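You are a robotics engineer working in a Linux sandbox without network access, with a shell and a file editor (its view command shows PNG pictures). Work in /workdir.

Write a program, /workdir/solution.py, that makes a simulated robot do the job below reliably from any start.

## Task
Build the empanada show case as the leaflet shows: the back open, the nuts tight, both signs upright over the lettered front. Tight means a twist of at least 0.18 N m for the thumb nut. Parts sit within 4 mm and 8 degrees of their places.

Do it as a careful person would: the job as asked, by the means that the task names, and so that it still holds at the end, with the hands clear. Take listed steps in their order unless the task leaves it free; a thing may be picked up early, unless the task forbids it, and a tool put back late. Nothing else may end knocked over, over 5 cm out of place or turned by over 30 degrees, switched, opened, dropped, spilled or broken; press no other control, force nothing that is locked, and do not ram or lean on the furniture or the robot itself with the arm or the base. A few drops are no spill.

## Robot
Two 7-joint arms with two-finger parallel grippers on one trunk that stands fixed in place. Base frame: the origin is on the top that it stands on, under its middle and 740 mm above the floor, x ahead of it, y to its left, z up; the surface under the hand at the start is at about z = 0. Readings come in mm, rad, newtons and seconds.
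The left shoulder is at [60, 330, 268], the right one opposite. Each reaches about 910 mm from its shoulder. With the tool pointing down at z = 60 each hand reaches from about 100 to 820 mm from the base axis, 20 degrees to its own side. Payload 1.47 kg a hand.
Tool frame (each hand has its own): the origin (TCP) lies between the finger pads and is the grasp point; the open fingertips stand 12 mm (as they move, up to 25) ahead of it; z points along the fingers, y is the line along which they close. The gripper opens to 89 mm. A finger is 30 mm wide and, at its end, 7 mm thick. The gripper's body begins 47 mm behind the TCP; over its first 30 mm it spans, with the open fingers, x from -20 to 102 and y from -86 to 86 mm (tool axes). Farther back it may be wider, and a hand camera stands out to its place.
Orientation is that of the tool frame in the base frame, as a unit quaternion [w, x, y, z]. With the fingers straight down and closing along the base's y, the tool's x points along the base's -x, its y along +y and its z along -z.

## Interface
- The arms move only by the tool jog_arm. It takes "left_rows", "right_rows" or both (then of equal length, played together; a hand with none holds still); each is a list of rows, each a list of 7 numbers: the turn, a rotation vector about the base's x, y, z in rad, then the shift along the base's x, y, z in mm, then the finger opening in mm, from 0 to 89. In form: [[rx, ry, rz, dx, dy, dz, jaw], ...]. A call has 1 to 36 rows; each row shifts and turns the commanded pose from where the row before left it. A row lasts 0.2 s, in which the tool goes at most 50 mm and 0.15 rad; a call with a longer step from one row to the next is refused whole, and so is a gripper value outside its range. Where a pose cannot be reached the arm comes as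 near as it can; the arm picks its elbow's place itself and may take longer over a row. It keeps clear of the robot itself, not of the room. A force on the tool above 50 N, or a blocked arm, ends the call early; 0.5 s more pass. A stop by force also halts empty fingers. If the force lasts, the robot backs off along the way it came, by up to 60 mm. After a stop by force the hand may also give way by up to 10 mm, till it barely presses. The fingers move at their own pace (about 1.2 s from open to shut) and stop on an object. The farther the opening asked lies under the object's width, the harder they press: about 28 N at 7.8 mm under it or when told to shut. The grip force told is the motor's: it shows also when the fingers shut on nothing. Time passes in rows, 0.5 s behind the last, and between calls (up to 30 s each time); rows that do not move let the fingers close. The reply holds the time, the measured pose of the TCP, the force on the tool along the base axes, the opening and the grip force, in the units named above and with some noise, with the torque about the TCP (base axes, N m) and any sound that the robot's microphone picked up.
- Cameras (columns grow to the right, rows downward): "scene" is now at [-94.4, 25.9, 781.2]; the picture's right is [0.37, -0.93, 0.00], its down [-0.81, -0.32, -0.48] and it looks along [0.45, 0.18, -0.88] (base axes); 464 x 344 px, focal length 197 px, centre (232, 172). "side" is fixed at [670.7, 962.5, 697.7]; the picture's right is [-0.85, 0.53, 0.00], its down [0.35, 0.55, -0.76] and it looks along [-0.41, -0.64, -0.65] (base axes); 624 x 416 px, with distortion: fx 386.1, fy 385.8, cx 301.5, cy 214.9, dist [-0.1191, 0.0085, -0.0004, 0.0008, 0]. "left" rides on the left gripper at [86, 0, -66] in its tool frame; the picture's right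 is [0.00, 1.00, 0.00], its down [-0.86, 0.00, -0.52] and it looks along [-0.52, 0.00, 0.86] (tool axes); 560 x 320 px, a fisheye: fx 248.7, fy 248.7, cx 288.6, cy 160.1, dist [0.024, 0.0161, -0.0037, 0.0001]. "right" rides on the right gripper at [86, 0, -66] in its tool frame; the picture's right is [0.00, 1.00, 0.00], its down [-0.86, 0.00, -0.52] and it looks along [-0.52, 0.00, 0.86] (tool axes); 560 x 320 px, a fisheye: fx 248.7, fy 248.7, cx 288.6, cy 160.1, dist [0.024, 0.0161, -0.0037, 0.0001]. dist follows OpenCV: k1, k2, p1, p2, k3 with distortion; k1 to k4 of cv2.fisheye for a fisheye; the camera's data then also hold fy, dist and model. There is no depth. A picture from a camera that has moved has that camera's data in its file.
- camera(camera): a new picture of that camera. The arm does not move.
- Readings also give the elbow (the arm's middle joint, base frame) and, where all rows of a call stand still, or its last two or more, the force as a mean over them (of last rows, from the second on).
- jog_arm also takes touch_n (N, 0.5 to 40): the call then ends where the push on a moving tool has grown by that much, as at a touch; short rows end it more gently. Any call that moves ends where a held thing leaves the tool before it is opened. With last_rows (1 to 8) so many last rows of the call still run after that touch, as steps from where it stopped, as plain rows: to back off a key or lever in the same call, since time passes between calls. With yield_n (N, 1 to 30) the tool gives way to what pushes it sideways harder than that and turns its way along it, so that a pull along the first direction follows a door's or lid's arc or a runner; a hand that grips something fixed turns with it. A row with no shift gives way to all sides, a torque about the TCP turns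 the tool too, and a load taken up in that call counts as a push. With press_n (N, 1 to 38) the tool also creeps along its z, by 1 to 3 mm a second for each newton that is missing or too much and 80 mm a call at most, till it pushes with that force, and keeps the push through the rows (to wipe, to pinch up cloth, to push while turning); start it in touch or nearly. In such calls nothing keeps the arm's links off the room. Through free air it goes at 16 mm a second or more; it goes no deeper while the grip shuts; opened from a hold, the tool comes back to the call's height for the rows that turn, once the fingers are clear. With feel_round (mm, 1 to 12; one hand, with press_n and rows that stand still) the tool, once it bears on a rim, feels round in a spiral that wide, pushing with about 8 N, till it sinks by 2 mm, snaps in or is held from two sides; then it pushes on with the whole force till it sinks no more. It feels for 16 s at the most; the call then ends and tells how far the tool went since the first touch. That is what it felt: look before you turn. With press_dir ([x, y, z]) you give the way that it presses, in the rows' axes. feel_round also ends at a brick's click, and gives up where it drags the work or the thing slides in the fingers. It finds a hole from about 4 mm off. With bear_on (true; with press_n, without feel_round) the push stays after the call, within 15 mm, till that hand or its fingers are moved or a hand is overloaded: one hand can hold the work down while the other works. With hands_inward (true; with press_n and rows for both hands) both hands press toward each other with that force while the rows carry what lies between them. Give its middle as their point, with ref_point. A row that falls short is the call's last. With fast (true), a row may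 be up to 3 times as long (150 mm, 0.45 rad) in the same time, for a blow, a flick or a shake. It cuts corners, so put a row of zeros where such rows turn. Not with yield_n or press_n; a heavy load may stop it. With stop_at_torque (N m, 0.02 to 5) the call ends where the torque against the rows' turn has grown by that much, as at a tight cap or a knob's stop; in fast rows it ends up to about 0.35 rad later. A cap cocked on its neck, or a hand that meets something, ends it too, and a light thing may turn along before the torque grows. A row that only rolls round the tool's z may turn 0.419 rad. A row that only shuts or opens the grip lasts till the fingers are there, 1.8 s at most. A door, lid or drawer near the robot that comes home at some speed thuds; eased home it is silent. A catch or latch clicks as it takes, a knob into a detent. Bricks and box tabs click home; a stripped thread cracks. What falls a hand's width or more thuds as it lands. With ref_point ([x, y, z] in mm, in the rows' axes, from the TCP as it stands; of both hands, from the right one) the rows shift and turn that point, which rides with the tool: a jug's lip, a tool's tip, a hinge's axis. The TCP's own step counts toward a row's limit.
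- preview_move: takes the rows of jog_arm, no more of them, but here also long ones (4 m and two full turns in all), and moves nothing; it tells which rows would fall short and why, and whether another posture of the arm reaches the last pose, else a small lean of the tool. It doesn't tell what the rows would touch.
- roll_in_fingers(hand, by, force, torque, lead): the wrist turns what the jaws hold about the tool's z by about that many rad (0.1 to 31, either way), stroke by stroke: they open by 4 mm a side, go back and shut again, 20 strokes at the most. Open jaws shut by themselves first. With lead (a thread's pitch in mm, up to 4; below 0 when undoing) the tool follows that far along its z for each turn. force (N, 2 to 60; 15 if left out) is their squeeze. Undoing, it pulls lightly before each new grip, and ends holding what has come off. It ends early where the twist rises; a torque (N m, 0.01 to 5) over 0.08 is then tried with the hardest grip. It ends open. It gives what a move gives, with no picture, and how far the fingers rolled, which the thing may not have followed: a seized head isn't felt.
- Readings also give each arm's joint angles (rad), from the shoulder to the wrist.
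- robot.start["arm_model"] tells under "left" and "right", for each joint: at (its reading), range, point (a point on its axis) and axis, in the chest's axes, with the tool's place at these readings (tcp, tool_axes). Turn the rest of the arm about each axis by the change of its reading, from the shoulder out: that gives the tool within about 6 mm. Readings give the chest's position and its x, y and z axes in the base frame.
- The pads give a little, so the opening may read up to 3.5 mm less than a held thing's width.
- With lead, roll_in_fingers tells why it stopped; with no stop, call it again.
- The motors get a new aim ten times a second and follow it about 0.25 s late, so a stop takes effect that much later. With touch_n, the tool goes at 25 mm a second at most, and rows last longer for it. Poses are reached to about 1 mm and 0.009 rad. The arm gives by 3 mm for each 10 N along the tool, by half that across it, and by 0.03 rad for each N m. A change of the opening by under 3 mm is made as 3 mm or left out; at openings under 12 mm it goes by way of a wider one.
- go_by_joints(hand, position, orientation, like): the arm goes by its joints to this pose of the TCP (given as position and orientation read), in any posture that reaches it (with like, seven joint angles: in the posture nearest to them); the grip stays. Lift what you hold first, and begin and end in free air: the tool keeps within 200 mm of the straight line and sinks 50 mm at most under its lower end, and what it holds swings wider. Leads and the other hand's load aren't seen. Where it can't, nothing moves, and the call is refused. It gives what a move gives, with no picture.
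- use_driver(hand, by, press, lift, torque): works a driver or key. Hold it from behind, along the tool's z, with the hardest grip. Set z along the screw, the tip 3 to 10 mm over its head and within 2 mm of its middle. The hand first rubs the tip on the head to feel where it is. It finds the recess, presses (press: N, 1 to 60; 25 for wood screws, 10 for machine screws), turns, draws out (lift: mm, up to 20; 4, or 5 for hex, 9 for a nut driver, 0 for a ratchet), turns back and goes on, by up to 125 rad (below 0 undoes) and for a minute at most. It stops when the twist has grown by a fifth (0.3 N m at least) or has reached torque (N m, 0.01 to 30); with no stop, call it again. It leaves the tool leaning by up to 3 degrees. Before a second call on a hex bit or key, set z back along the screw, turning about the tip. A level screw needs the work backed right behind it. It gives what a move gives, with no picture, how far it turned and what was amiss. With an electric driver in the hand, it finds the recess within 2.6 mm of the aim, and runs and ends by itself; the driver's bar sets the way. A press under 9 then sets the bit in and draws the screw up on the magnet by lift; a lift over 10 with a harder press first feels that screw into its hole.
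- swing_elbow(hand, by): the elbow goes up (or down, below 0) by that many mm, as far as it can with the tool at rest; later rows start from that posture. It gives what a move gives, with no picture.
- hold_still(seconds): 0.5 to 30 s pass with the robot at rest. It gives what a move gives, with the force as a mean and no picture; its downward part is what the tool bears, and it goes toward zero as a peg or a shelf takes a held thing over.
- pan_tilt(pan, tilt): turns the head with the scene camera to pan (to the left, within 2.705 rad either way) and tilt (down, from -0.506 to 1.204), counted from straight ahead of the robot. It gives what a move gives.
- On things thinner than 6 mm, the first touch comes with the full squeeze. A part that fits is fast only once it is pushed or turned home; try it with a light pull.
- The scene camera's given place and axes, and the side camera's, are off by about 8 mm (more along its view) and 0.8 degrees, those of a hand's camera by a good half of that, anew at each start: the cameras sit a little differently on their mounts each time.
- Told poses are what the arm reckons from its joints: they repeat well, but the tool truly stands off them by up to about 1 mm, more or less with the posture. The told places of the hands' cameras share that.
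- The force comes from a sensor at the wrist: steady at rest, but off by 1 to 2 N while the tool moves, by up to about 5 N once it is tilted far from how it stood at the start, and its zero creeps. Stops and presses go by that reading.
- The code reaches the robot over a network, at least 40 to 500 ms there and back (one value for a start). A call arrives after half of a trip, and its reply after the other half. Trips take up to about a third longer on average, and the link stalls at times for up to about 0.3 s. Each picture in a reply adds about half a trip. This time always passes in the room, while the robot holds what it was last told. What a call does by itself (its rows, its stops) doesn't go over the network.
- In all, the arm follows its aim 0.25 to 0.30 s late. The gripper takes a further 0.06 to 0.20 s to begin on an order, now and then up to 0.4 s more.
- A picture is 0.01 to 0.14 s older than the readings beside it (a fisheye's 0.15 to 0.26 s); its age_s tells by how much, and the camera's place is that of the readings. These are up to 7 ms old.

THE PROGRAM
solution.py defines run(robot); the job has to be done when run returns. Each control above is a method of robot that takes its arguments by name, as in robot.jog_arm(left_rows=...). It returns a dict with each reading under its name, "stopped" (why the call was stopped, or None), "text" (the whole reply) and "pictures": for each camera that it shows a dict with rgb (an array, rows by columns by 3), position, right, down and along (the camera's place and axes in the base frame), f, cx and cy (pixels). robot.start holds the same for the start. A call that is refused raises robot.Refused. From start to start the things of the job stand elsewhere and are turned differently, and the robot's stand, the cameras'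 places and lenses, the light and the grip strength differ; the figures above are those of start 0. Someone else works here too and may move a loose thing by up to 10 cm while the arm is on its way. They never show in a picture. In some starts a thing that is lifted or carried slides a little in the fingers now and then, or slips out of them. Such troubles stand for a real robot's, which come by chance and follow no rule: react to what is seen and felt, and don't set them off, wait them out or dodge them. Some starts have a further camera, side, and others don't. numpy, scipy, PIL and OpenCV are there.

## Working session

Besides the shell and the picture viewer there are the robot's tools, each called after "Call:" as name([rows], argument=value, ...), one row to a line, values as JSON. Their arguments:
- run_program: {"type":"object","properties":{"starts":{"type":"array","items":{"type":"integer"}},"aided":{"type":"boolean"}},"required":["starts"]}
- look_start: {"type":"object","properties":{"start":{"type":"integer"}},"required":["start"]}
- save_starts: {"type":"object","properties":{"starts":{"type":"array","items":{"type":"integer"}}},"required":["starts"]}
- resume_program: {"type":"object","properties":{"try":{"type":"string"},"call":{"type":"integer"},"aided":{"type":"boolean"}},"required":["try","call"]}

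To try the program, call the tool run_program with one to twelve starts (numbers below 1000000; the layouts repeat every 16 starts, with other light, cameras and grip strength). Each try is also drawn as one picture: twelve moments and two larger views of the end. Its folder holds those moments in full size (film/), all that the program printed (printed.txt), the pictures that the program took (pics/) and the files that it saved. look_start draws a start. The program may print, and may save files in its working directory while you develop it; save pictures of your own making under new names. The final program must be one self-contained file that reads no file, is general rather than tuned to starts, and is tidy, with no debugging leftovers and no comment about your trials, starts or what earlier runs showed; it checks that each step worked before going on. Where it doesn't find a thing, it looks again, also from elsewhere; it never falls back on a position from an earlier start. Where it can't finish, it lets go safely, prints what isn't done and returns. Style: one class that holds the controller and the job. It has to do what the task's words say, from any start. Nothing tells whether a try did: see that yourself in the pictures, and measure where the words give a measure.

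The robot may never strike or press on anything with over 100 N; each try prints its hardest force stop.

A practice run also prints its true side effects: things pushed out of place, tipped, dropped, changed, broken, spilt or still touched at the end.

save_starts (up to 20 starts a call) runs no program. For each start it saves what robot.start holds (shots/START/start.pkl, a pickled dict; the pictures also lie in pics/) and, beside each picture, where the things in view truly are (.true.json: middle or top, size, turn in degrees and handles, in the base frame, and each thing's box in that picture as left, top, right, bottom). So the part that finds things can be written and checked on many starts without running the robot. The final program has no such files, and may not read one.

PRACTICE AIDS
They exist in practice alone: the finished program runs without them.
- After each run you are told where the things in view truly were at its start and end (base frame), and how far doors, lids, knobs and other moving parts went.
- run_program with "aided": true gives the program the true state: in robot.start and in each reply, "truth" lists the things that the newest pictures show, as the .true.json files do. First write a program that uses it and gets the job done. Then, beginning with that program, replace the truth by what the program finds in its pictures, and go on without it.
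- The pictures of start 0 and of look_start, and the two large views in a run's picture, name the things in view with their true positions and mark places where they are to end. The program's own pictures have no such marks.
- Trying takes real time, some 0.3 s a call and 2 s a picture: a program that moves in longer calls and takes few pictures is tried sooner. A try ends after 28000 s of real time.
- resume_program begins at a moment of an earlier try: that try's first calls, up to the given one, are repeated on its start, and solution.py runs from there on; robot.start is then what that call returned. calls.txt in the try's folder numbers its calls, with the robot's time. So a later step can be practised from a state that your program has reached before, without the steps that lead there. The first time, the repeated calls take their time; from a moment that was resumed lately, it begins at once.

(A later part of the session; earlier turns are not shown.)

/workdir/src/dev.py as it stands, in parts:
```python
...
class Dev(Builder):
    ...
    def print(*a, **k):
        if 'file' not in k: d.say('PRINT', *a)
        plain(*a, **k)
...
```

```bash
cd /workdir; python3 - <<'E'
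import re
for s in (211,):
    L=[l.split() for l in open(f'runs/042_start{s}/calls.txt')]
    out=[];prev=0
    for l in L:
        n,t,name=int(l[0]),float(l[1]),l[3]
        if n>480 and n<700: out.append(f"{n}:{name[:4]}{t-prev:.1f}")
        prev=t
    print(' '.join(out))
E
ls runs/042_start211/pics | tail -150 | head -100 | tr '\n' ' '; cat src/dev.py
```

```text
481:jog_1.5 482:hold1.2 483:came0.2 484:jog_1.1 485:jog_2.4 486:jog_2.4 487:jog_1.4 488:jog_1.8 489:jog_1.3 490:jog_1.4 491:hold1.2 492:came0.2 493:go_b2.9 494:prev0.1 495:hold1.2 496:came0.2 497:jog_2.2 498:hold1.2 499:came0.2 500:jog_1.1 501:jog_1.7 502:jog_1.5 503:jog_1.5 504:jog_2.1 505:jog_3.0 506:prev0.1 507:hold1.2 508:came0.2 509:jog_1.5 510:hold1.1 511:came0.2 512:jog_1.2 513:jog_2.3 514:hold1.3 515:came0.2 516:jog_1.9 517:jog_1.7 518:jog_0.9 519:jog_5.7 520:jog_4.1 521:jog_6.9 522:jog_4.1 523:jog_6.4 524:jog_3.8 525:jog_6.6 526:jog_4.9 527:jog_6.5 528:jog_3.7 529:jog_6.1 530:jog_4.2 531:jog_6.8 532:jog_3.0 533:jog_1.5 534:jog_1.5 535:go_b3.0 536:hold1.2 537:came0.2 538:go_b3.4 539:hold1.1 540:came0.2 541:go_b3.4 542:hold1.2 543:came0.2 544:go_b3.4 545:hold1.2 546:came0.2 547:go_b1.8 548:hold1.2 549:came0.1 550:go_b2.8 551:hold1.2 552:came0.1 553:go_b2.4 554:hold1.2 555:came0.2 556:jog_24.5 557:go_b4.7 558:hold1.1 559:came0.2 560:go_b2.1 561:hold1.2 562:came0.1 563:go_b1.8 564:hold1.1 565:came0.2 566:go_b1.7 567:hold1.2 568:came0.2 569:go_b1.6 570:hold1.2 571:came0.2 572:go_b1.6 573:hold1.2 574:came0.2 575:go_b1.8 576:hold1.1 577:came0.2 578:go_b2.1 579:hold1.2 580:came0.2 581:go_b32.3 582:prev0.2 583:hold1.1 584:came0.2 585:jog_2.3 586:hold1.2 587:came0.2 588:jog_1.0 589:jog_1.8 590:jog_2.0 591:jog_1.5 592:jog_1.1 593:jog_1.5 594:jog_1.4 595:go_b4.2 596:hold1.1 597:came0.2 598:go_b2.6 599:hold1.2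 600:came0.2 601:go_b3.4 602:hold1.2 603:came0.2 604:go_b3.4 605:hold1.1 606:came0.2 607:go_b2.5 608:hold1.2 609:came0.2 610:go_b2.7 611:hold1.2 612:came0.1 613:go_b1.7 614:hold1.2 615:came0.1 616:jog_12.3 617:go_b4.6 618:hold1.2 619:came0.2 620:go_b2.1 621:hold1.1 622:came0.2 623:go_b1.8 624:hold1.1 625:came0.2 626:go_b1.7 627:hold1.2 628:came0.2 629:go_b1.6 630:hold1.2 631:came0.2 632:go_b1.9 633:hold1.1 634:came0.2 635:go_b1.8 636:hold1.2 637:came0.1 638:go_b2.1 639:hold1.2 640:came0.2 641:go_b34.1 642:prev0.2 643:hold1.2 644:came0.2 645:jog_2.0 646:hold1.2 647:came0.1 648:jog_1.1 649:jog_1.7 650:jog_2.1 651:jog_1.6 652:jog_1.1 653:jog_1.2 654:jog_1.3 655:go_b2.5 656:hold1.1 657:came0.2 658:go_b2.6 659:hold1.2 660:came0.2 661:go_b3.4 662:hold1.2 663:came0.2 664:go_b3.3 665:hold1.3 666:came0.1 667:go_b2.5 668:hold1.2 669:came0.2 670:go_b3.5 671:hold1.3 672:came0.2 673:go_b1.7 674:hold1.1 675:came0.2 676:jog_8.5 677:go_b4.6 678:hold1.2 679:came0.1 680:go_b2.1 681:hold1.2 682:came0.2 683:go_b1.7 684:hold1.2 685:came0.2 686:go_b1.7 687:hold1.2 688:came0.2 689:go_b2.4 690:hold1.1 691:came0.2 692:go_b1.7 693:hold1.2 694:came0.1 695:go_b1.9 696:hold1.2 697:came0.2 698:go_b2.0 699:hold1.2
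736_left.json 736_left.png 739_left.json 739_left.png 742_left.json 742_left.png 745_left.json 745_left.png 748_left.json 748_left.png 752_left.json 752_left.png 755_left.json 755_left.png 759_left.json 759_left.png 762_left.json 762_left.png 771_left.json 771_left.png 774_left.json 774_left.png 777_left.json 777_left.png 781_left.json 781_left.png 784_left.json 784_left.png 787_left.json 787_left.png 790_left.json 790_left.png 794_left.json 794_left.png 797_left.json 797_left.png 800_left.json 800_left.png 803_left.json 803_left.png 806_left.json 806_left.png 809_left.json 809_left.png 812_left.json 812_left.png 815_left.json 815_left.png 820_left.json 820_left.png 823_left.json 823_left.png 832_left.json 832_left.png 835_left.json 835_left.png 838_left.json 838_left.png 841_left.json 841_left.png 844_left.json 844_left.png 847_left.json 847_left.png 850_left.json 850_left.png 854_left.json 854_left.png 857_left.json 857_left.png 860_left.json 860_left.png 863_left.json 863_left.png 866_left.json 866_left.png 869_left.json 869_left.png 873_left.json 873_left.png 876_left.json 876_left.png 880_left.json 880_left.png 883_left.json 883_left.png 893_left.json 893_left.png 896_left.json 896_left.png 899_left.json 899_left.png 902_left.json 902_left.png 905_left.json 905_left.png 908_left.json 908_left.png 912_left.json 912_left.png 

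# ======================================================================== development wrapper
import pickle, time, traceback
np.set_printoptions(precision=1, suppress=True, linewidth=250)
ALLROUND = lambda s: False; WALL = 5400; PROBE = False
NAMES = {'roof': 'show case roof', 'tray': 'warming tray', 'tea light': 'tea light', 'nut': 'thumb nut', 'post': 'slotted post',
         'base': 'show case base', 'black sign': 'black flavour sign', 'yellow sign': 'yellow flavour sign',
         'long pane': 'long pane', 'short pane': 'short pane'}


class Dev(Builder):
    def __init__(s, robot):
        s.log = open('log.txt', 'w'); s.views = []; s.fits = []; s.truth = []; s.known = {}; s.quiet = 0; s.wall = {}; s.t0 = time.time(); s.drop = None; s.states = []; s.anys = []
        super().__init__(robot)

    def say(s, *a):
        print('%6.1f' % s.reading['time'], *a, file=s.log, flush=True)

    def call(s, control, **k):
        t0 = time.time()
        if t0 - s.t0 > WALL: raise KeyboardInterrupt
        try: r = super().call(control, **k); s.wall[control] = s.wall.get(control, 0) + time.time() - t0
        except s.robot.Refused as e:
            s.say('REFUSED', control, e, k.get('position')); raise
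        extra = [l for l in r['text'].split('\n') if not l.startswith(('left_', 'right_', 'chest', 'time', 'head', 'stops so far', 'every row', 'left joints allow', 'right joints allow'))]
        extra = [l.split('; the commanded')[0].replace('the force on the tool changed by as much as was asked', 'TOUCH').replace(' (left hand)', '') for l in extra]
        if r.get('truth') is not None:
            s.truth = r['truth']['things'] if isinstance(r['truth'], dict) else r['truth']
        if control not in ('camera', 'hold_still', 'preview_move') or (extra and control != 'camera'):
            rows = k.get(s.hand + '_rows', [])
            opts = {a: b for a, b in k.items() if a not in ('left_rows', 'right_rows', 'position', 'orientation', 'like', 'hand')}
            t = s.tool(); p = s.polar(t)
            loc = '' if s.case is None or apart(t, s.case) > 150 else 'case%s' % at(inv(s.case), t[:3, 3])[:2]
            s.say('  ', control[:4], len(rows) or '', opts or '', t[:3, 3], loc, 'tw%.0f' % p[3], 'e%.0f' % s.read('elbow')[2], 'j3 %.2f' % s.read('joint angles')[2], *([s.read('joint angles')] if 'out of reach' in r['text'] else []), 'w', s.read('width'),
                  'F', np.array(s.read('ft_force')), 'T', s.read('torque'), *extra)
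        return r

    def look(s):
        v = super().look(); v.index = len(s.views)
        cv2.imwrite('v%03d.png' % v.index, v.lens['rgb'][:, :, ::-1])
        s.views.append(dict(lens={k: x for k, x in v.lens.items() if k != 'rgb'}, tool=v.tool, width=s.read('width'), truth=s.truth, time=s.reading['time'],
                            held=s.held and (s.held.kind, s.hold)))
        if s.held:
            k = s.held.kind; T = [t for t in s.truth if t['name'] == NAMES[k]]
            h = max(b[4] for b in bulk(k)) / 2; c = at(v.tool @ s.hold, [0, 0, h])
            if T:
                t = min(T, key=lambda t: norm(np.array(t['centre']) - c))
                s.say('   truth in hand', (np.array(t['centre']) - c) @ v.tool[:3, :3], 'tilt', t['tilt'])
        return v

    def fit(s, kind, guess, views, doubt, frame=None):
        w, q = super().fit(kind, guess, views, doubt, frame)
        if s.quiet: return w, q
        held = bool(s.held and kind == s.held.kind and doubt[2])
        parts = kind; kind = kind if isinstance(kind, str) else 'base' if guess is s.case else kind[0][0]; kind = ('long pane' if abs(parts[0][1][0, 3]) < 1 else 'short pane') if kind == 'pane rack' and len(parts) == 1 else kind
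        s.fits.append(dict(parts=parts, kind=kind, guess=guess, views=[v.index for v in views], doubt=doubt, frame=frame, held=held, where=w, q=q, mount=s.mount, white=s.white))
        f = guess if frame is None else frame
        d = difference(inv(f) @ guess, inv(f) @ w)
        if len(views) == 1 or kind in RACKS or kind == 'base' or kind.endswith('pane'): s.say(' fit#%d' % (len(s.fits) - 1), kind, 'v%d' % views[-1].index, 'q%.2f' % q, w[:2, 3], 'd', d[np.flatnonzero(doubt)], 'HELD' if held else s.versus(kind, w, views))
        return w, q

    def versus(s, kind, w, views):
        T = [t for v in views for t in s.views[v.index]['truth'] if t['name'] == NAMES.get(kind)]
        if not T: return ''
        c = at(w, [0, 0, max(b[4] for b in bulk(kind)) / 2 if kind != 'base' else 0])
        t = min(T, key=lambda t: norm(t['centre'] - c)); m = 15 if kind in ROUND else 90
        return 'vs truth %s %.1f z%.0f tilt %s/%.0f' % (c - t['centre'], 0 if kind in ROUND else (heading(w) - t['yaw'] + m / 2) % m - m / 2, t['foot_top_z'][0], t['tilt'], np.degrees(np.arccos(np.clip(w[2, 2], -1, 1))))

    def fit_any(s, kind, rough, views):
        s.quiet += 1; w, q = super().fit_any(kind, rough, views); s.quiet -= 1
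        s.fits.append(dict(parts=kind, kind=kind, guess=rough, views=[v.index for v in views], doubt=None, frame=None, held=False, where=w, q=q, mount=s.mount, white=s.white))
        s.anys.append((q, len(s.fits) - 1, w, views)); return w, q

    def rummage(s, kind, views, area, count, spacing):
        t0 = time.time(); r = super().rummage(kind, views, area, count, spacing)
        s.states.append(dict(kind=kind, views=[v.index for v in views], area=area, loose=[Thing(t.kind, t.where, t.slot) for t in s.loose], built=list(s.built), case=s.case, mount=s.mount, white=s.white))
        s.say(' rummage#%d' % (len(s.states) - 1), kind, 'v%d+%d' % (views[0].index, len(views)) if views else 'NO VIEWS', '%.0fs' % (time.time() - t0), *[middle(kind, w)[:3, 3] for w in r[:3]]); return r

    def seek(s, kind, place):
        s.say(' seek', kind, place[:3, 3]); s.anys = []; super().seek(kind, place)
        for q, k, w, views in sorted(s.anys, key=lambda a: -a[0])[:2]: s.say('  any#%d' % k, 'q%.2f' % q, middle(kind, w)[:3, 3], s.versus(kind, w, views))
        for t in s.stock(kind):
            if not t.slot: s.say('  stock', kind, middle(kind, t.where)[:3, 3], 'z axis', t.where[:3, 2], s.versus(kind, t.where, s.anys[0][3]) if s.anys else '')

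    def go_over(s, tools, opening, ignore=None, lift=0):
        t = super().go_over(tools, opening, ignore, lift)
        s.say(' chose', t[:3, 3], 'slant %.0f twist %.0f room %.0f berth %.0f strain %.0f' % (slant(t), s.polar(t)[3], s.room(at(t, hand_points(opening)), ignore), s.berth(at(t, hand_points(opening))).min(), s.strain(t))); return t

    def follow(s, path, jaws=None, **o):
        """Practice drop: opens the fingers after s.drop rows of a carry."""
        if s.held and s.drop is not None and not o:
            if s.drop < len(path):
                k, s.drop = s.drop, None; w = s.width
                path = (list(path) + [path[-1]] * 4)[:k + 4]; s.say('DROP', s.held.kind, path[k][:3, 3])
                held, s.held = s.held, None
                super().follow(path, [s.jaw] * k + [min(89, w + 5)] * 4); s.held = held; s.grip(max(0, w - 9))
                return True
            s.drop -= len(path)
        return super().follow(path, jaws, **o)

    def layout(s):
        T = s.robot.start.get('truth') or []; T = T['things'] if isinstance(T, dict) else T
        L = [(400, 195), (408, 194), (390, 235), (374, 225), (388, 212), (413, 204), (376, 225), (392, 220), (414, 203), (399, 227), (390, 171), (358, 229), (404, 237), (369, 212), (396, 210), (399, 220)]
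        return [int(norm(np.add(L, 0.5) - t['centre'][:2], axis=1).argmin()) for t in T if t['name'] == 'show case base'][0]

    def spot(s, kind, *a, **k):
        r = super().spot(kind, *a, **k); s.say(' spot', kind, *['%.2f%s' % (q, w[:2, 3]) for q, w in r]); return r

    def build_in(s, kind, place, method):
        s.say('=====', kind, place[:2, 3])
        try: super().build_in(kind, place, method)
        except Exception as e:
            print('GAVE UP', kind, '' if isinstance(e, Trouble) else traceback.format_exc(limit=-2)[-400:]); s.drop = None
            with suppress(Exception): s.clear_hand()

    def survey(s, wanted):
        n = len(s.views); s.say(' survey', wanted, 'v%d' % n); super().survey(wanted); seen = {}
        for v in s.views[n:]:
            for t in v['truth']: seen[t['name'], tuple(t['centre'])] = t
        for t in seen.values():
            if t['tilt'] > 3 and t['name'] in NAMES.values(): s.say('TILTED', t['name'], t['centre'], 'case', at(inv(s.case), t['centre']), t['tilt'], t['foot_top_z'])
        if len(s.built): s.say(' stock', *['%s%s%s' % (t.kind, '*' * bool(t.astray), '' if t.slot else t.where[:2, 3].round()) for t in s.loose if t.kind not in RACKS])

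    def take(s, thing):
        s.say(' take', thing.kind, thing.where[:3, 3], 'slant %.0f' % slant(thing.where), thing.slot or ''); super().take(thing)

    def screw(s, place):
        super().screw(place); s.call('hold_still', seconds=1); s.say('TORQUE', s.read('torque')[2], 'grip', s.read('gripper_force'))
        if PROBE:
            for _ in range(2): s.follow([s.aim @ pose(yaw=2.5 * k) for k in range(1, 7)]); s.say('SLIP', s.read('torque')[2])

    def scoop(s, thing, *a):
        s.say(' scoop', thing.kind, middle(thing.kind, thing.where)[:3, 3], 'normal', thing.where[:3, 1], *a); super().scoop(thing, *a)

    def drag(s, pane):
        s.say(' drag'); super().drag(pane); s.say(' dragged, brink %.0f' % s.brink)

    def stand(s, slot=None):
        s.say(' stand', s.held.kind, slot or ''); super().stand(slot)

    def in_place(s, kind, place):
        r = super().in_place(kind, place)
        return r

    def steps(s):
        only = ONLY(s.layout()) if callable(ONLY) else ONLY
        return [step for k, step in enumerate(super().steps()) if only is None or k in only]


def run(robot):
    global print
    d = Dev(robot); plain = print
    def print(*a, **k):
        if 'file' not in k: d.say('PRINT', *a)
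        plain(*a, **k)
    try: d.run()
    except KeyboardInterrupt: print('WALL')
    except Exception: print(traceback.format_exc(limit=-2)[-400:])
    d.say('END', 'wall %.0f' % (time.time() - d.t0), {k: int(v) for k, v in d.wall.items()}); plain('built', len(d.built)); plain('end', d.reading['time'], [t.kind for t in d.built][-1:])
    flat = lambda things: [(t.kind, t.where, t.slot) for t in things]
    pickle.dump((d.views, d.fits), open('log.pkl', 'wb')); pickle.dump([dict(x, loose=flat(x['loose']), built=flat(x['built'])) for x in d.states], open('states.pkl', 'wb'))
```

```bash
cd /workdir; grep -n "stop_at_torque" runs/040_start150/log.txt | head -5; cat lg; sed -n 1,140p src/a_head.py
```

```text
820:1462.4    jog_ 15 {'stop_at_torque': 0.1} [329.6 113.9 188.9] case[102.4 -61.2] tw-165 e511 j3 -0.97 w 25.2 F [2.7 0.5 0.3] T [0.04, -0.09, 0.02]
822:1472.6    jog_ 15 {'stop_at_torque': 0.1} [329.1 114.1 187.4] case[102.1 -61.6] tw-165 e517 j3 -0.95 w 25.2 F [0.8 0.7 0.6] T [-0.02, -0.08, 0.0]
824:1482.8    jog_ 15 {'stop_at_torque': 0.1} [328.7 114.2 186.6] case[101.9 -62. ] tw-165 e522 j3 -0.93 w 25.2 F [-0.7  0.3  0.7] T [0.07, 0.0, 0.01]
826:1493.3    jog_ 15 {'stop_at_torque': 0.1} [328.7 114.5 185.7] case[101.6 -62. ] tw-165 e527 j3 -0.89 w 25.2 F [ 0.2 -0.9  0.5] T [0.07, 0.03, 0.01]
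828:1503.5    jog_ 15 {'stop_at_torque': 0.1} [329.  114.2 184.9] case[102.  -61.7] tw-165 e529 j3 -0.88 w 25.2 F [3.7 0.  0.7] T [0.07, -0.02, 0.02]
#!/bin/bash
sed -E -e 's/left joints allow a turn about the tool.s z of: \[[^]]*\]//; s/  */ /g; s/\[ /[/g; s/j3 [-0-9.]* //; s/\{.touch_n.: ([0-9.]*)\}/t\1/; s/stopped in row/stop/; s/, /,/g; s/jog_ //' "$@" | grep -v -E "fit#[0-9]* [a-z]* rack| spot "
"""Builds the empanada show case.

Things are found in the pictures of a hand camera: roughly by colour and shape on
a plan of the table, then exactly by fitting their edges. Lengths are in mm and
angles in degrees. Poses are 4 x 4 matrices in the robot's base frame. A thing's
own frame lies in the middle of its underside, with x along its length; the case
has its lettered front towards its -y.
"""
import itertools
from contextlib import suppress
from functools import lru_cache
from types import SimpleNamespace

import cv2
import numpy as np
from numpy.linalg import inv, norm
from scipy.ndimage import gaussian_filter
from scipy.optimize import least_squares
from scipy.spatial.transform import Rotation

# Half length, half width and height.
SIZE = {
    'base': (120, 80, 27), 'roof': (120, 80, 8), 'whole case': (120, 80, 147), 'tray': (75, 42.5, 20),
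    'tea light': (19, 19, 16), 'nut': (13, 13, 13), 'post': (12, 12, 120),
    'long pane': (94.5, 2, 118), 'short pane': (54.5, 2, 118),
    'black sign': (28, 3, 44), 'yellow sign': (28, 3, 44),
    'post rack': (113.5, 20, 8), 'pane rack': (109, 56, 8), 'sign rack': (39, 39.5, 8),
}
COUNT = {'tea light': 2, 'post': 4, 'short pane': 2, 'nut': 4}
ROUND = ('tea light', 'nut')
PANES = ('long pane', 'short pane')
SIGNS = ('black sign', 'yellow sign')
RACKS = {
    'pane rack': [('long pane', 0, 45), ('short pane', 45, 0), ('short pane', -45, -45)],
    'post rack': [('post', x, 0) for x in (-90, -30, 30, 90)],
    'sign rack': [('yellow sign', 0, 24), ('black sign', 0, -24)],
}
RODS = [(102, -62), (102, 62), (-102, 62), (-102, -62)]
RINGS = (-28, 28)
HOLDERS = {'black sign': (-42, -52), 'yellow sign': (42, -52)}
HANDLE = 4  # how far the roof's handle lies behind its middle
DECK, LEDGE, EAVES, ROOF_TOP, HOLDER_TOP, ROD_TOP = 27, 53, 147, 155, 166, 167  # heights of the case
COLLAR = 4  # height of the narrow foot of a nut
PITCH = 1.0  # of the rods' thread
TIGHT = 0.24  # N m

# Height of the TCP over the thing's underside, its width there, and the opening to come with.
GRASP = {
    'tea light': (31, 38, 58), 'tray': (16.5, 85, 89), 'post': (105, 24, 42),
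    'long pane': (105, 4, 30), 'short pane': (105, 4, 30), 'roof': (37, 20, 46),
    'nut': (28.5, 26, 46), 'black sign': (46, 6, 24), 'yellow sign': (46, 6, 24),
}
SEARCH = (0, 1.2, -1.2, 2.4, -2.4, 0.6, -0.6, 3.6, -3.6)  # sideways offsets at which a slot is tried
CRUISE = 315  # height at which the TCP crosses the table
ELBOW = 500  # height under which the elbow is swung up again
UPPER_ARM, FOREARM = 298, 351
SURVEY = [(400, 560, 180), (300, 400, 90), (400, 300, 180), (300, 200, -90),
          (220, -20, -90), (300, -170, 180), (380, 0, 180)]  # x, y and yaw of the hand

# Colour contrasts that mark an edge; ANY takes every change of colour.
RED, WARM, YELLOW, DARK, BLACK, ANY = (1, -.5, -.5), (1, 0, -1), (.3, .7, -1), (-.5, -.5, 0), (-1.3, 0, .8), (0, 0, 0)

DOWN = np.diag([-1.0, 1.0, -1.0, 1.0])  # the tool with its fingers straight down
TABLE = ((0, -360), (640, 720))  # the area in which things are sought
BEYOND = (-200, 600)  # a spot off the table, behind the robot's left shoulder
BENCH = ((210, -180), (360, 560))  # the area in which things may be set down


class Trouble(Exception):
    """A step did not go as planned."""


class OutOfReach(Trouble):
    """The arm could not follow."""


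class Thing(SimpleNamespace):
    """A part or a rack: its kind, its pose, and its slot (rack, x, y) if it stands in one."""

    def __init__(self, kind, where, slot=None):
        super().__init__(kind=kind, where=where, slot=slot)

    @property
    def astray(self):
        """Whether it is neither in its rack nor, if it has none, upright on the table."""
        if self.kind in ('post', *PANES, *SIGNS):
            return not self.slot
        return norm(self.where[2] - [0, 0, 1, 0]) > 0.01

    def lose(self):
        """Marks it as astray, so that the next survey looks closely for it."""
        self.where, self.slot = pose(z=1) @ self.where, None
        return self


def pose(x=0, y=0, z=0, roll=0, pitch=0, yaw=0):
    """A shift and a turn, the latter given as a rotation vector."""
    matrix = np.eye(4)
    matrix[:3, :3] = cv2.Rodrigues(np.radians([float(roll), pitch, yaw]))[0]
    matrix[:3, 3] = x, y, z
    return matrix


def at(frame, points):
    return np.asarray(points, float) @ frame[:3, :3].T + frame[:3, 3]


def heading(frame):
    return np.degrees(np.arctan2(frame[1, 0], frame[0, 0]))


def slant(frame):
    """How far a frame's z is from the upright, up or down."""
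    return np.degrees(np.arccos(min(1, abs(frame[2, 2]))))


def apart(a, b):
    """Distance of two poses in plan."""
    return norm(a[:2, 3] - b[:2, 3])


def difference(a, b):
    """The shift and the rotation vector that lead from pose a to pose b."""
    return np.r_[b[:3, 3] - a[:3, 3], Rotation.from_matrix(b[:3, :3] @ a[:3, :3].T).as_rotvec(degrees=True)]


def between(a, b, share):
    change = share * difference(a, b)
    result = pose(0, 0, 0, *change[3:]) @ a
    result[:3, 3] = a[:3, 3] + change[:3]
    return result


def straight(a, b, step):
    """The poses after a on the straight way to b, at most a step apart."""
    change = difference(a, b)
    count = int(max(norm(change[:3]) / step, norm(change[3:]) / min(step, 8))) + 1
    return [between(a, b, (k + 1) / count) for k in range(count)]
```

```bash
cd /workdir; sed -n 812,850p runs/040_start150/log.txt | cut -c1-330; grep -h "stop_at_torque': 0.1}" runs/040_start15*/log.txt runs/035_*/log.txt | grep -E "stopped|reach" | cut -c1-300 | head -60
```

```text
1448.2  fit#285 nut v143 q0.27 [328.8 114.5] d [8.5] HELD
1448.2  fit#286 nut v143 q0.20 [328.6 114.6] d [-10.2] HELD
1448.2  fit#287 base v143 q0.98 [375.4 224. ] d [ 0.   0.2 -0. ] vs truth [ -0.6  -1.  -84. ] -0.8 z0 tilt 0/0
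1449.8    jog_ 1  [329.  114.6 209.7] case[101.6 -61.7] tw137 e558 j3 -0.12 w 25.9 F [ 0.2 -0.3  0.1] T [0.08, 0.02, -0.01]
1452.2    jog_ 8 {'touch_n': 3} [329.3 114.  189.9] case[102.2 -61.4] tw137 e559 j3 -0.11 w 25.9 F [ 0.2 -0.8  1.2] T [0.06, -0.03, -0.02] stopped in row 8: TOUCH
1453.6    jog_ 5 {'touch_n': 2.5} [329.3 114.  189.9] case[102.2 -61.4] tw137 e559 j3 -0.11 w 25.9 F [ 0.2 -0.6  0.9] T [0.04, 0.0, -0.02] stopped in row 2: TOUCH
1454.7    jog_ 1  [329.2 114.  189.9] case[102.2 -61.5] tw137 e559 j3 -0.11 w 25.9 F [ 3.3 -3.3 -1.1] T [-0.03, 0.03, -0.02]
1458.6    jog_ 6  [328.8 114.6 189.1] case[101.5 -61.8] tw165 e560 j3 -0.02 w 25.9 F [3.7 0.2 0.4] T [0.03, 0.01, -0.01]
1462.4    jog_ 15 {'stop_at_torque': 0.1} [329.6 113.9 188.9] case[102.4 -61.2] tw-165 e511 j3 -0.97 w 25.2 F [2.7 0.5 0.3] T [0.04, -0.09, 0.02]
1468.8    jog_ 19  [328.7 115.1 187.7] case[101.  -61.9] tw165 e560 j3 -0.01 w 25.2 F [0.6 3.  1.4] T [0.1, 0.02, 0.02]
1472.6    jog_ 15 {'stop_at_torque': 0.1} [329.1 114.1 187.4] case[102.1 -61.6] tw-165 e517 j3 -0.95 w 25.2 F [0.8 0.7 0.6] T [-0.02, -0.08, 0.0]
1479.0    jog_ 19  [329.  114.7 187. ] case[101.5 -61.6] tw165 e560 j3 0.04 w 25.2 F [0.4 2.7 1.5] T [0.12, -0.03, 0.0]
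1482.8    jog_ 15 {'stop_at_torque': 0.1} [328.7 114.2 186.6] case[101.9 -62. ] tw-165 e522 j3 -0.93 w 25.2 F [-0.7  0.3  0.7] T [0.07, 0.0, 0.01]
1489.1    jog_ 19  [328.8 115.  186.2] case[101.2 -61.8] tw165 e560 j3 0.04 w 25.2 F [0.3 0.1 0.6] T [0.05, 0.0, 0.0]
1493.3    jog_ 15 {'stop_at_torque': 0.1} [328.7 114.5 185.7] case[101.6 -62. ] tw-165 e527 j3 -0.89 w 25.2 F [ 0.2 -0.9  0.5] T [0.07, 0.03, 0.01]
1499.7    jog_ 19  [329.  114.7 184.9] case[101.5 -61.6] tw165 e560 j3 0.07 w 25.2 F [0.2 0.4 1. ] T [0.04, -0.04, 0.0]
1503.5    jog_ 15 {'stop_at_torque': 0.1} [329.  114.2 184.9] case[102.  -61.7] tw-165 e529 j3 -0.88 w 25.2 F [3.7 0.  0.7] T [0.07, -0.02, 0.02]
1509.6    jog_ 19  [328.9 114.7 183.9] case[101.5 -61.7] tw165 e560 j3 0.09 w 25.2 F [ 3.9 -0.4  0.6] T [-0.01, -0.04, 0.02]
1513.4    jog_ 15 {'stop_at_torque': 0.1} [328.7 114.3 184. ] case[101.8 -62. ] tw-165 e533 j3 -0.85 w 25.2 F [0.6 0.1 0.7] T [0.04, 0.0, -0.01]
1519.5    jog_ 19  [329.  114.6 183.8] case[101.6 -61.7] tw165 e560 j3 0.13 w 25.2 F [2.7 0.3 0.6] T [0.04, -0.12, 0.02]
1523.8    jog_ 15 {'stop_at_torque': 0.1} [328.4 114.5 183.7] case[101.6 -62.3] tw-165 e535 j3 -0.83 w 25.6 F [-1.8  0.2  0.9] T [0.09, -0.01, 0.03]
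1529.4    jog_ 19  [329.  114.8 183.9] case[101.4 -61.6] tw165 e560 j3 0.14 w 25.6 F [0.1 0.  0.7] T [0.01, 0.01, 0.0]
1533.7    jog_ 15 {'stop_at_torque': 0.1} [328.8 114.5 183.9] case[101.6 -61.9] tw-21 e557 j3 -0.35 w 25.9 F [1.  0.4 0.8] T [0.05, 0.05, 0.02] stopped in row 10: the torque grew by the amount asked
1538.3    jog_ 13  [329.  114.6 184.4] case[101.6 -61.7] tw165 e559 j3 0.16 w 25.6 F [2.4 1.7 0.6] T [0.05, 0.0, 0.02]
1547.0    jog_ 25 {'stop_at_torque': 0.24} [328.8 114.  184.4] case[102.1 -61.9] tw105 e560 j3 0.04 w 25.6 F [0.4 0.1 0.6] T [0.02, 0.05, 0.04]
1550.4    jog_ 7  [329.  114.5 184.1] case[101.7 -61.7] tw165 e559 j3 0.18 w 25.6 F [0.3 0.7 0.9] T [-0.01, 0.01, -0.04]
1555.7    jog_ 15 {'stop_at_torque': 0.1} [328.7 114.2 183.9] case[101.9 -62. ] tw-121 e549 j3 -0.62 w 25.6 F [0.5 0.1 1.5] T [0.1, 0.01, 0.0] stopped in row 14: the torque grew by the amount asked
1557.0    jog_ 11 {'touch_n': 4} [328.6 114.2 184.4] case[101.9 -62.1] tw-121 e549 j3 -0.62 w 25.6 F [-0.4  0.2  1.8] T [0.02, 0.01, 0.03] stopped in row 3: TOUCH
1562.5    jog_ 17  [328.6 114.7 183.1] case[101.4 -62. ] tw165 e559 j3 0.20 w 25.9 F [3.4 2.5 0.5] T [0.11, 0.03, -0.04]
1564.6    jog_ 25 {'stop_at_torque': 0.22999999999999998} [328.7 114.5 183.1] case[101.6 -62. ] tw154 e560 j3 0.18 w 25.2 F [0.7 0.  0.5] T [0.06, 0.01, -0.06] stopped in row 6: the torque grew by the amount asked
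1566.3 TORQUE -0.05 grip 20.8
1567.7    jog_ 1  [328.7 114.5 183. ] case[101.6 -62. ] tw155 e560 j3 0.18 w 45.5 F [ 0.4 -0.3  0.6] T [0.07, 0.04, 0.01]
1569.1    jog_ 3  [329.1 114.7 213.2] case[101.5 -61.5] tw155 e557 j3 0.18 w 45.5 F [0.2 0.  0.7] T [0.02, 0.0, 0.0]
1570.7    jog_ 3  [328.2 114.  315.8] case[102.1 -62.5] tw155 e553 j3 0.17 w 45.5 F [0.4 0.2 0.7] T [0.0, 0.03, 0.01]
1572.0  fit#288 base v144 q0.76 [374.8 224.6] d [-0.7 -0.6  0.1] vs truth [ -0.2  -0.4 -84. ] 0.3 z0 tilt 0/0
1572.0  fit#289 nut v144 q0.72 [328.4 114.2] d [0.4 0.1] vs truth [-0.6 -0.8  0.5] 0.0 z155 tilt 0/0
1572.0 ===== nut [102.  62.]
1572.0  take nut [209.5 -62.    0. ] slant 0 
1575.1    go_b   [208.7 -62.  314.4]  tw129 e566 j3 0.06 w 45.5 F [0.1 0.  0.5] T [0.02, 0.01, 0.01]
1533.7    jog_ 15 {'stop_at_torque': 0.1} [328.8 114.5 183.9] case[101.6 -61.9] tw-21 e557 j3 -0.35 w 25.9 F [1.  0.4 0.8] T [0.05, 0.05, 0.02] stopped in row 10: the torque grew by the amount asked
1555.7    jog_ 15 {'stop_at_torque': 0.1} [328.7 114.2 183.9] case[101.9 -62. ] tw-121 e549 j3 -0.62 w 25.6 F [0.5 0.1 1.5] T [0.1, 0.01, 0.0] stopped in row 14: the torque grew by the amount asked
1728.1    jog_ 6 {'stop_at_torque': 0.1} [451.1 131.7 184.6] case[101.7  62.7] tw-76 e563 j3 0.23 w 25.2 F [ 0.6 -1.7  1.2] T [0.09, 0.01, 0.06] stopped in row 4: the torque grew by the amount asked
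1753.1    jog_ 6 {'stop_at_torque': 0.1} [450.6 132.  184.1] case[101.3  62.2] tw-160 e563 j3 0.20 w 25.6 F [ 0.3 -0.3  0.5] T [0.03, 0.06, 0.07] stopped in row 6: the torque grew by the amount asked
1792.7    jog_ 6 {'stop_at_torque': 0.1} [450.5 130.8 183. ] case[102.5  61.9] tw-99 e563 j3 0.23 w 25.6 F [ 0.4 -1.1  0.9] T [0.08, 0.04, 0.04] stopped in row 5: the torque grew by the amount asked
1820.1    jog_ 6 {'stop_at_torque': 0.1} [450.6 132.1 183.9] case[101.2  62.2] tw-49 e563 j3 0.26 w 25.9 F [0.4 0.1 1.3] T [0.02, 0.02, 0.01] stopped in row 3: the torque grew by the amount asked
2013.3    jog_ 5 {'stop_at_torque': 0.1} [422.2 332.8 183.2] case[-103.1   62.4] tw-108 e554 j3 -0.68 w 25.6 F [ 0.4 -1.2  1.1] T [0.0, 0.01, 0.01] stopped in row 3: the torque grew by the amount asked
2139.3    jog_ 15 {'stop_at_torque': 0.1} [299.5 317.9 184.5] case[-102.2  -61.6] tw-82 e505 j3 0.00 w 25.6 F [0.4 0.3 1.3] T [0.0, 0.03, 0.01] stopped in row 12: the torque grew by the amount asked
1205.1    jog_ 15 {'stop_at_torque': 0.1} [348.5 109.  183.8] case[102.3 -62.1] tw-33 e560 j3 0.41 w 25.7 F [ 0.7 -0.1  0.5] T [0.03, 0.01, -0.02] stopped in row 11: the torque grew by the amount asked
1361.8    jog_ 6 {'stop_at_torque': 0.1} [469.7 129.1 183.7] case[103.7  61.7] tw-112 e561 j3 0.26 w 25.1 F [-2.  -1.6  0.5] T [0.03, 0.03, -0.04] stopped in row 6: the torque grew by the amount asked
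1879.9    jog_ 5 {'stop_at_torque': 0.1} [435.8 330.7 183.8] case[-101.8   62. ] tw-136 e563 j3 0.37 w 25.1 F [-0.3 -0.4  0.7] T [-0.04, 0.0, -0.03] stopped in row 5: the torque grew by the amount asked
2004.3    jog_ 15 {'stop_at_torque': 0.1} [313.3 310.4 184.7] case[-102.   -62.6] tw-55 e517 j3 -0.04 w 25.7 F [-0.1 -0.6  0.5] T [-0.03, 0.01, 0.0] stopped in row 12: the torque grew by the amount asked
 923.9    jog_ 15 {'stop_at_torque': 0.1} [347.  104.  183.9] case[100.6 -62.9] tw-38 e563 j3 -0.11 w 25.6 F [ 1.  -1.9 -0.4] T [-0.04, -0.05, 0.1] stopped in row 11: the torque grew by the amount asked
1085.7    jog_ 6 {'stop_at_torque': 0.1} [471.3  99.  184.5] case[101.8  61.8] tw-60 e557 j3 0.33 w 25.3 F [-2.3  2.   0.1] T [0.01, 0.0, -0.02] stopped in row 3: the torque grew by the amount asked
1260.6    jog_ 5 {'stop_at_torque': 0.1} [479.  300.5 183.9] case[-101.    62.1] tw-104 e565 j3 -0.31 w 25.9 F [-0.6 -0.3  0.3] T [0.01, -0.08, 0.02] stopped in row 4: the torque grew by the amount asked
1370.2    jog_ 15 {'stop_at_torque': 0.1} [355.9 307.2 184.2] case[-102.2  -61.7] tw-31 e544 j3 -0.06 w 25.6 F [-0.4  0.   1. ] T [-0.08, -0.06, 0.07] stopped in row 11: the torque grew by the amount asked
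1656.2    jog_ 15 {'stop_at_torque': 0.1} [320.1 137.1 183.9] case[102.1 -63.2] tw-50 e554 j3 0.12 w 25.1 F [ 0.1 -0.9  1.1] T [0.1, -0.05, -0.11] stopped in row 11: the torque grew by the amount asked
1843.9    jog_ 6 {'stop_at_torque': 0.1} [442.6 114.8 184.5] case[102.   62.5] tw-56 e563 j3 0.26 w 25.7 F [ 0.  -0.4  0.5] T [0.1, -0.06, -0.03] stopped in row 2: the torque grew by the amount asked
1167.2    jog_ 15 {'stop_at_torque': 0.1} [309.7  81.9 184.2] case[101.1 -63.2] tw-22 e561 j3 -0.17 w 25.2 F [0.4 0.8 0.4] T [-0.12, -0.14, -0.02] stopped in row 10: the torque grew by the amount asked
1353.3    jog_ 6 {'stop_at_torque': 0.1} [431.8  56.6 184.6] case[102.7  62.3] tw-53 e560 j3 0.37 w 25.2 F [-0.4 -0.1  0.7] T [-0.1, -0.12, -0.1] stopped in row 2: the torque grew by the amount asked
1613.2    jog_ 5 {'stop_at_torque': 0.1} [471.2 258.8 183. ] case[-102.2   62.8] tw-161 e565 j3 -0.10 w 25.2 F [-1.1  0.4  1.2] T [-0.08, -0.04, -0.04] stopped in row 5: the torque grew by the amount asked
1746.6    jog_ 15 {'stop_at_torque': 0.1} [349.1 281.9 184.7] case[-102.1  -62.5] tw-28 e525 j3 -0.54 w 25.2 F [-1.   0.3  0.2] T [-0.14, 0.0, -0.11] stopped in row 11: the torque grew by the amount asked
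1081.2    jog_ 15 {'stop_at_torque': 0.1} [298.9 126.1 183.5] case[102.9 -63.9] tw-48 e551 j3 0.10 w 25.7 F [0.3 0.  0.4] T [-0.09, 0.04, -0.02] stopped in row 11: the torque grew by the amount asked
1245.0    jog_ 6 {'stop_at_torque': 0.1} [421.7 128.9 184.6] case[103.1  58.9] tw-149 e565 j3 -0.17 w 25.2 F [-0.5  0.7  0.4] T [-0.11, 0.01, 0.02] stopped in row 6: the torque grew by the amount asked
1425.9    jog_ 5 {'stop_at_torque': 0.1} [417.7 333.9 183.5] case[-101.2   62.4] tw-132 e561 j3 -0.27 w 25.7 F [-0.3 -0.1  0.5] T [-0.13, 0.04, 0.0] stopped in row 5: the torque grew by the amount asked
1548.2    jog_ 15 {'stop_at_torque': 0.1} [292.9 330.  183.5] case[-101.1  -63.3] tw-33 e498 j3 0.12 w 25.7 F [0.2 0.2 0.3] T [-0.13, 0.06, 0.0] stopped in row 11: the torque grew by the amount asked
 980.6    jog_ 15 {'stop_at_torque': 0.1} [346.1 132.6 183.7] case[103.9 -62.2] tw-19 e558 j3 0.33 w 25.2 F [-0.3  0.1  0. ] T [-0.02, 0.01, -0.07] stopped in row 10: the torque grew by the amount asked
1137.9    jog_ 6 {'stop_at_torque': 0.1} [469.8 137.4 184.9] case[103.3  62.3] tw-120 e562 j3 0.24 w 25.2 F [ 0.1 -0.3  0.1] T [0.07, -0.05, -0.1] stopped in row 6: the torque grew by the amount asked
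1317.5    jog_ 5 {'stop_at_torque': 0.1} [462.7 341.4 183.6] case[-101.7   61.9] tw-91 e565 j3 -0.25 w 25.5 F [ 0.2 -0.4  0.3] T [-0.02, -0.02, -0.04] stopped in row 3: the torque grew by the amount asked
1426.9    jog_ 15 {'stop_at_torque': 0.1} [338.9 337.3 183.4] case[-101.   -62.2] tw-32 e535 j3 -0.04 w 25.5 F [-0.5  0.4  0.4] T [-0.02, 0.01, -0.03] stopped in row 11: the torque grew by the amount asked
1509.8    jog_ 15 {'stop_at_torque': 0.1} [293.1 119.  184. ] case[102.2 -61.3] tw-26 e551 j3 0.09 w 25.6 F [0.1 1.4 0.6] T [-0.03, -0.03, -0.09] stopped in row 11: the torque grew by the amount asked
1697.4    jog_ 6 {'stop_at_torque': 0.1} [414.8 102.9 184.1] case[101.7  62.4] tw-65 e565 j3 0.25 w 25.2 F [-0.3 -0.5  0.3] T [-0.04, -0.08, -0.11] stopped in row 3: the torque grew by the amount asked
1887.8    jog_ 5 {'stop_at_torque': 0.1} [443.6 302.9 183.6] case[-101.2   62.7] tw81 e565 j3 0.25 w 25.2 F [-0.7 -2.   0.6] T [-0.03, -0.03, -0.08] stopped in row 5: the torque grew by the amount asked
2013.9    jog_ 15 {'stop_at_torque': 0.1} [320.6 320.8 184.1] case[-102.6  -61.7] tw-41 e487 j3 -0.61 w 25.2 F [-0.5  0.1  0.6] T [-0.04, -0.11, 0.02] stopped in row 11: the torque grew by the amount asked
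1247.0    jog_ 15 {'stop_at_torque': 0.1} [326.8 125.5 183.4] case[102.2 -62.1] tw-28 e558 j3 0.15 w 25.2 F [-0.9  1.4  2.1] T [0.07, 0.09, -0.05] stopped in row 11: the torque grew by the amount asked
1446.8    jog_ 6 {'stop_at_torque': 0.1} [450.1 112.9 184.1] case[102.2  61.6] tw-53 e562 j3 0.28 w 25.2 F [-1.   0.1  1.1] T [-0.02, 0.1, -0.02] stopped in row 2: the torque grew by the amount asked
1649.2    jog_ 5 {'stop_at_torque': 0.1} [471.4 315.6 185.6] case[-101.9   61.8] tw127 e566 j3 0.09 w 25.2 F [0.2 0.  1.1] T [0.02, 0.1, -0.03] stopped in row 3: the torque grew by the amount asked
1782.5    jog_ 15 {'stop_at_torque': 0.1} [348.  328.7 186.3] case[-102.   -62.3] tw-45 e507 j3 -0.67 w 25.5 F [ 0.3 -0.6  1. ] T [0.01, 0.12, 0.0] stopped in row 11: the torque grew by the amount asked
1464.4    jog_ 15 {'stop_at_torque': 0.1} [328.  100.2 184.1] case[102.8 -61.8] tw-31 j3 0.09 w 25.5 F [-0.9 -0.2  1.4] T [0.0, -0.03, -0.03] stopped in row 11: the torque grew by the amount asked
1637.5    jog_ 6 {'stop_at_torque': 0.1} [452.   91.  185.1] case[102.1  63. ] tw-146 j3 0.32 w 25.2 F [-0.3 -0.4  0.8] T [-0.01, -0.07, -0.01] stopped in row 6: the torque grew by the amount asked
1828.6    jog_ 5 {'stop_at_torque': 0.1} [467.8 293.6 182.8] case[-101.3   61.8] tw-111 j3 -0.06 w 25.2 F [ 0.1 -0.6  1. ] T [-0.01, -0.08, -0.07] stopped in row 3: the torque grew by the amount asked
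1949.3    jog_ 15 {'stop_at_torque': 0.1} [344.4 305.  185.2] case[-102.   -62.3] tw-30 j3 -0.04 w 25.5 F [-1.6 -0.1  1.8] T [-0.02, -0.09, -0.01] stopped in row 11: the torque grew by the amount asked
1084.7    jog_ 15 {'stop_at_torque': 0.1} [348.6  90.  183.6] case[102.7 -64. ] tw-28 j3 0.36 w 25.2 F [0.3 0.1 0.9] T [0.12, 0.09, 0.0] stopped in row 10: the torque grew by the amount asked
1249.8    jog_ 6 {'stop_at_torque': 0.1} [473.   94.5 183.4] case[103.1  60.6] tw-146 j3 0.40 w 25.2 F [ 0.9 -0.4  0.9] T [0.08, 0.09, -0.05] stopped in row 6: the torque grew by the amount asked
1428.9    jog_ 5 {'stop_at_torque': 0.1} [465.2 298.5 183. ] case[-101.6   59.7] tw-127 j3 -0.34 w 25.2 F [ 0.5 -0.9  0.6] T [0.07, 0.09, 0.04] stopped in row 5: the torque grew by the amount asked
1553.2    jog_ 15 {'stop_at_torque': 0.1} [341.3 293.9 184. ] case[-102.1  -63.6] tw-42 j3 -0.14 w 25.2 F [ 0.6 -1.2  1.1] T [0.03, 0.17, 0.01] stopped in row 11: the torque grew by the amount asked
 978.0    jog_ 15 {'stop_at_torque': 0.1} [338.1 126.7 184.8] case[103.2 -64.2] tw-51 j3 0.02 w 25.2 F [-1.   0.3 -0.2] T [0.11, -0.12, 0.03] stopped in row 11: the torque grew by the amount asked
1138.2    jog_ 6 {'stop_at_torque': 0.1} [461.1 138.6 184.4] case[104.1  60. ] tw-116 j3 0.23 w 25.2 F [-2.2 -0.2 -0.1] T [0.07, -0.11, -0.06] stopped in row 5: the torque grew by the amount asked
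1314.6    jog_ 5 {'stop_at_torque': 0.1} [442.1 341.9 184.4] case[-100.6   61.4] tw-149 j3 -0.28 w 25.2 F [-1.7 -0.4 -0.7] T [-0.02, -0.09, -0.04] stopped in row 5: the torque grew by the amount asked
1634.0    jog_ 15 {'stop_at_torque': 0.1} [318.7 330.  186.9] case[-101.   -62.6] tw-45 j3 0.45 w 25.2 F [-1.2 -0.1 -1.5] T [-0.06, -0.05, 0.01] stopped in row 11: the torque grew by the amount asked
1181.7    jog_ 15 {'stop_at_torque': 0.1} [327.8 116.4 183.7] case[100.8 -62.8] tw-50 j3 0.17 w 25.2 F [-0.5 -0.3  0. ] T [0.02, 0.14, -0.01] stopped in row 11: the torque grew by the amount asked
1350.9    jog_ 6 {'stop_at_torque': 0.1} [450.8 133.9 183.4] case[101.4  61.1] tw-148 j3 0.19 w 25.2 F [ 1.  -0.2  0. ] T [0.05, 0.14, -0.07] stopped in row 6: the torque grew by the amount asked
1535.9    jog_ 5 {'stop_at_torque': 0.1} [419.5 335.6 183.9] case[-103.2   60.5] tw-141 j3 -0.44 w 25.2 F [0.2 0.2 0.1] T [0.05, 0.12, -0.08] stopped in row 5: the torque grew by the amount asked
1666.6    jog_ 15 {'stop_at_torque': 0.1} [296.8 317.1 185. ] case[-103.2  -63.3] tw-34 j3 -0.02 w 25.2 F [-0.6  1.7  0.4] T [0.1, 0.14, -0.07] stopped in row 11: the torque grew by the amount asked
 984.3    jog_ 15 {'stop_at_torque': 0.1} [344.6  98.8 188. ] case[102.2 -61.8] tw-41 j3 0.51 w 25.3 F [-0.6 -0.4  0.8] T [-0.06, 0.0, -0.01] stopped in row 11: the torque grew by the amount asked
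1137.0    jog_ 6 {'stop_at_torque': 0.1} [466.1 122.1 187.1] case[102.5  62.7] tw-113 j3 0.28 w 25.3 F [ 0.7 -0.2  0.8] T [0.03, -0.12, -0.07] stopped in row 5: the torque grew by the amount asked
1323.2    jog_ 5 {'stop_at_torque': 0.1} [427.6 322.4 184.2] case[-103.7   62.2] tw-161 j3 -0.56 w 25.3 F [-1.1  0.3  0.6] T [0.04, -0.11, -0.09] stopped in row 5: the torque grew by the amount asked
1442.2    jog_ 15 {'stop_at_torque': 0.1} [306.  299.2 183.7] case[-101.5  -62. ] tw-30 j3 0.01 w 25.3 F [-1.9  1.4  1.4] T [0.02, 0.02, -0.09] stopped in row 11: the torque grew by the amount asked
1261.8    jog_ 15 {'stop_at_torque': 0.1} [345.4 106.2 188.4] case[101.6 -61.6] tw-59 j3 0.36 w 25.2 F [ 0.3 -0.5  0. ] T [-0.01, 0.02, -0.07] stopped in row 11: the torque grew by the amount asked
1445.2    jog_ 6 {'stop_at_torque': 0.1} [468.9  98.5 184.9] case[102.2  62.5] tw-57 j3 0.27 w 25.2 F [0.2 0.  0.4] T [0.04, 0.03, -0.09] stopped in row 3: the torque grew by the amount asked
```

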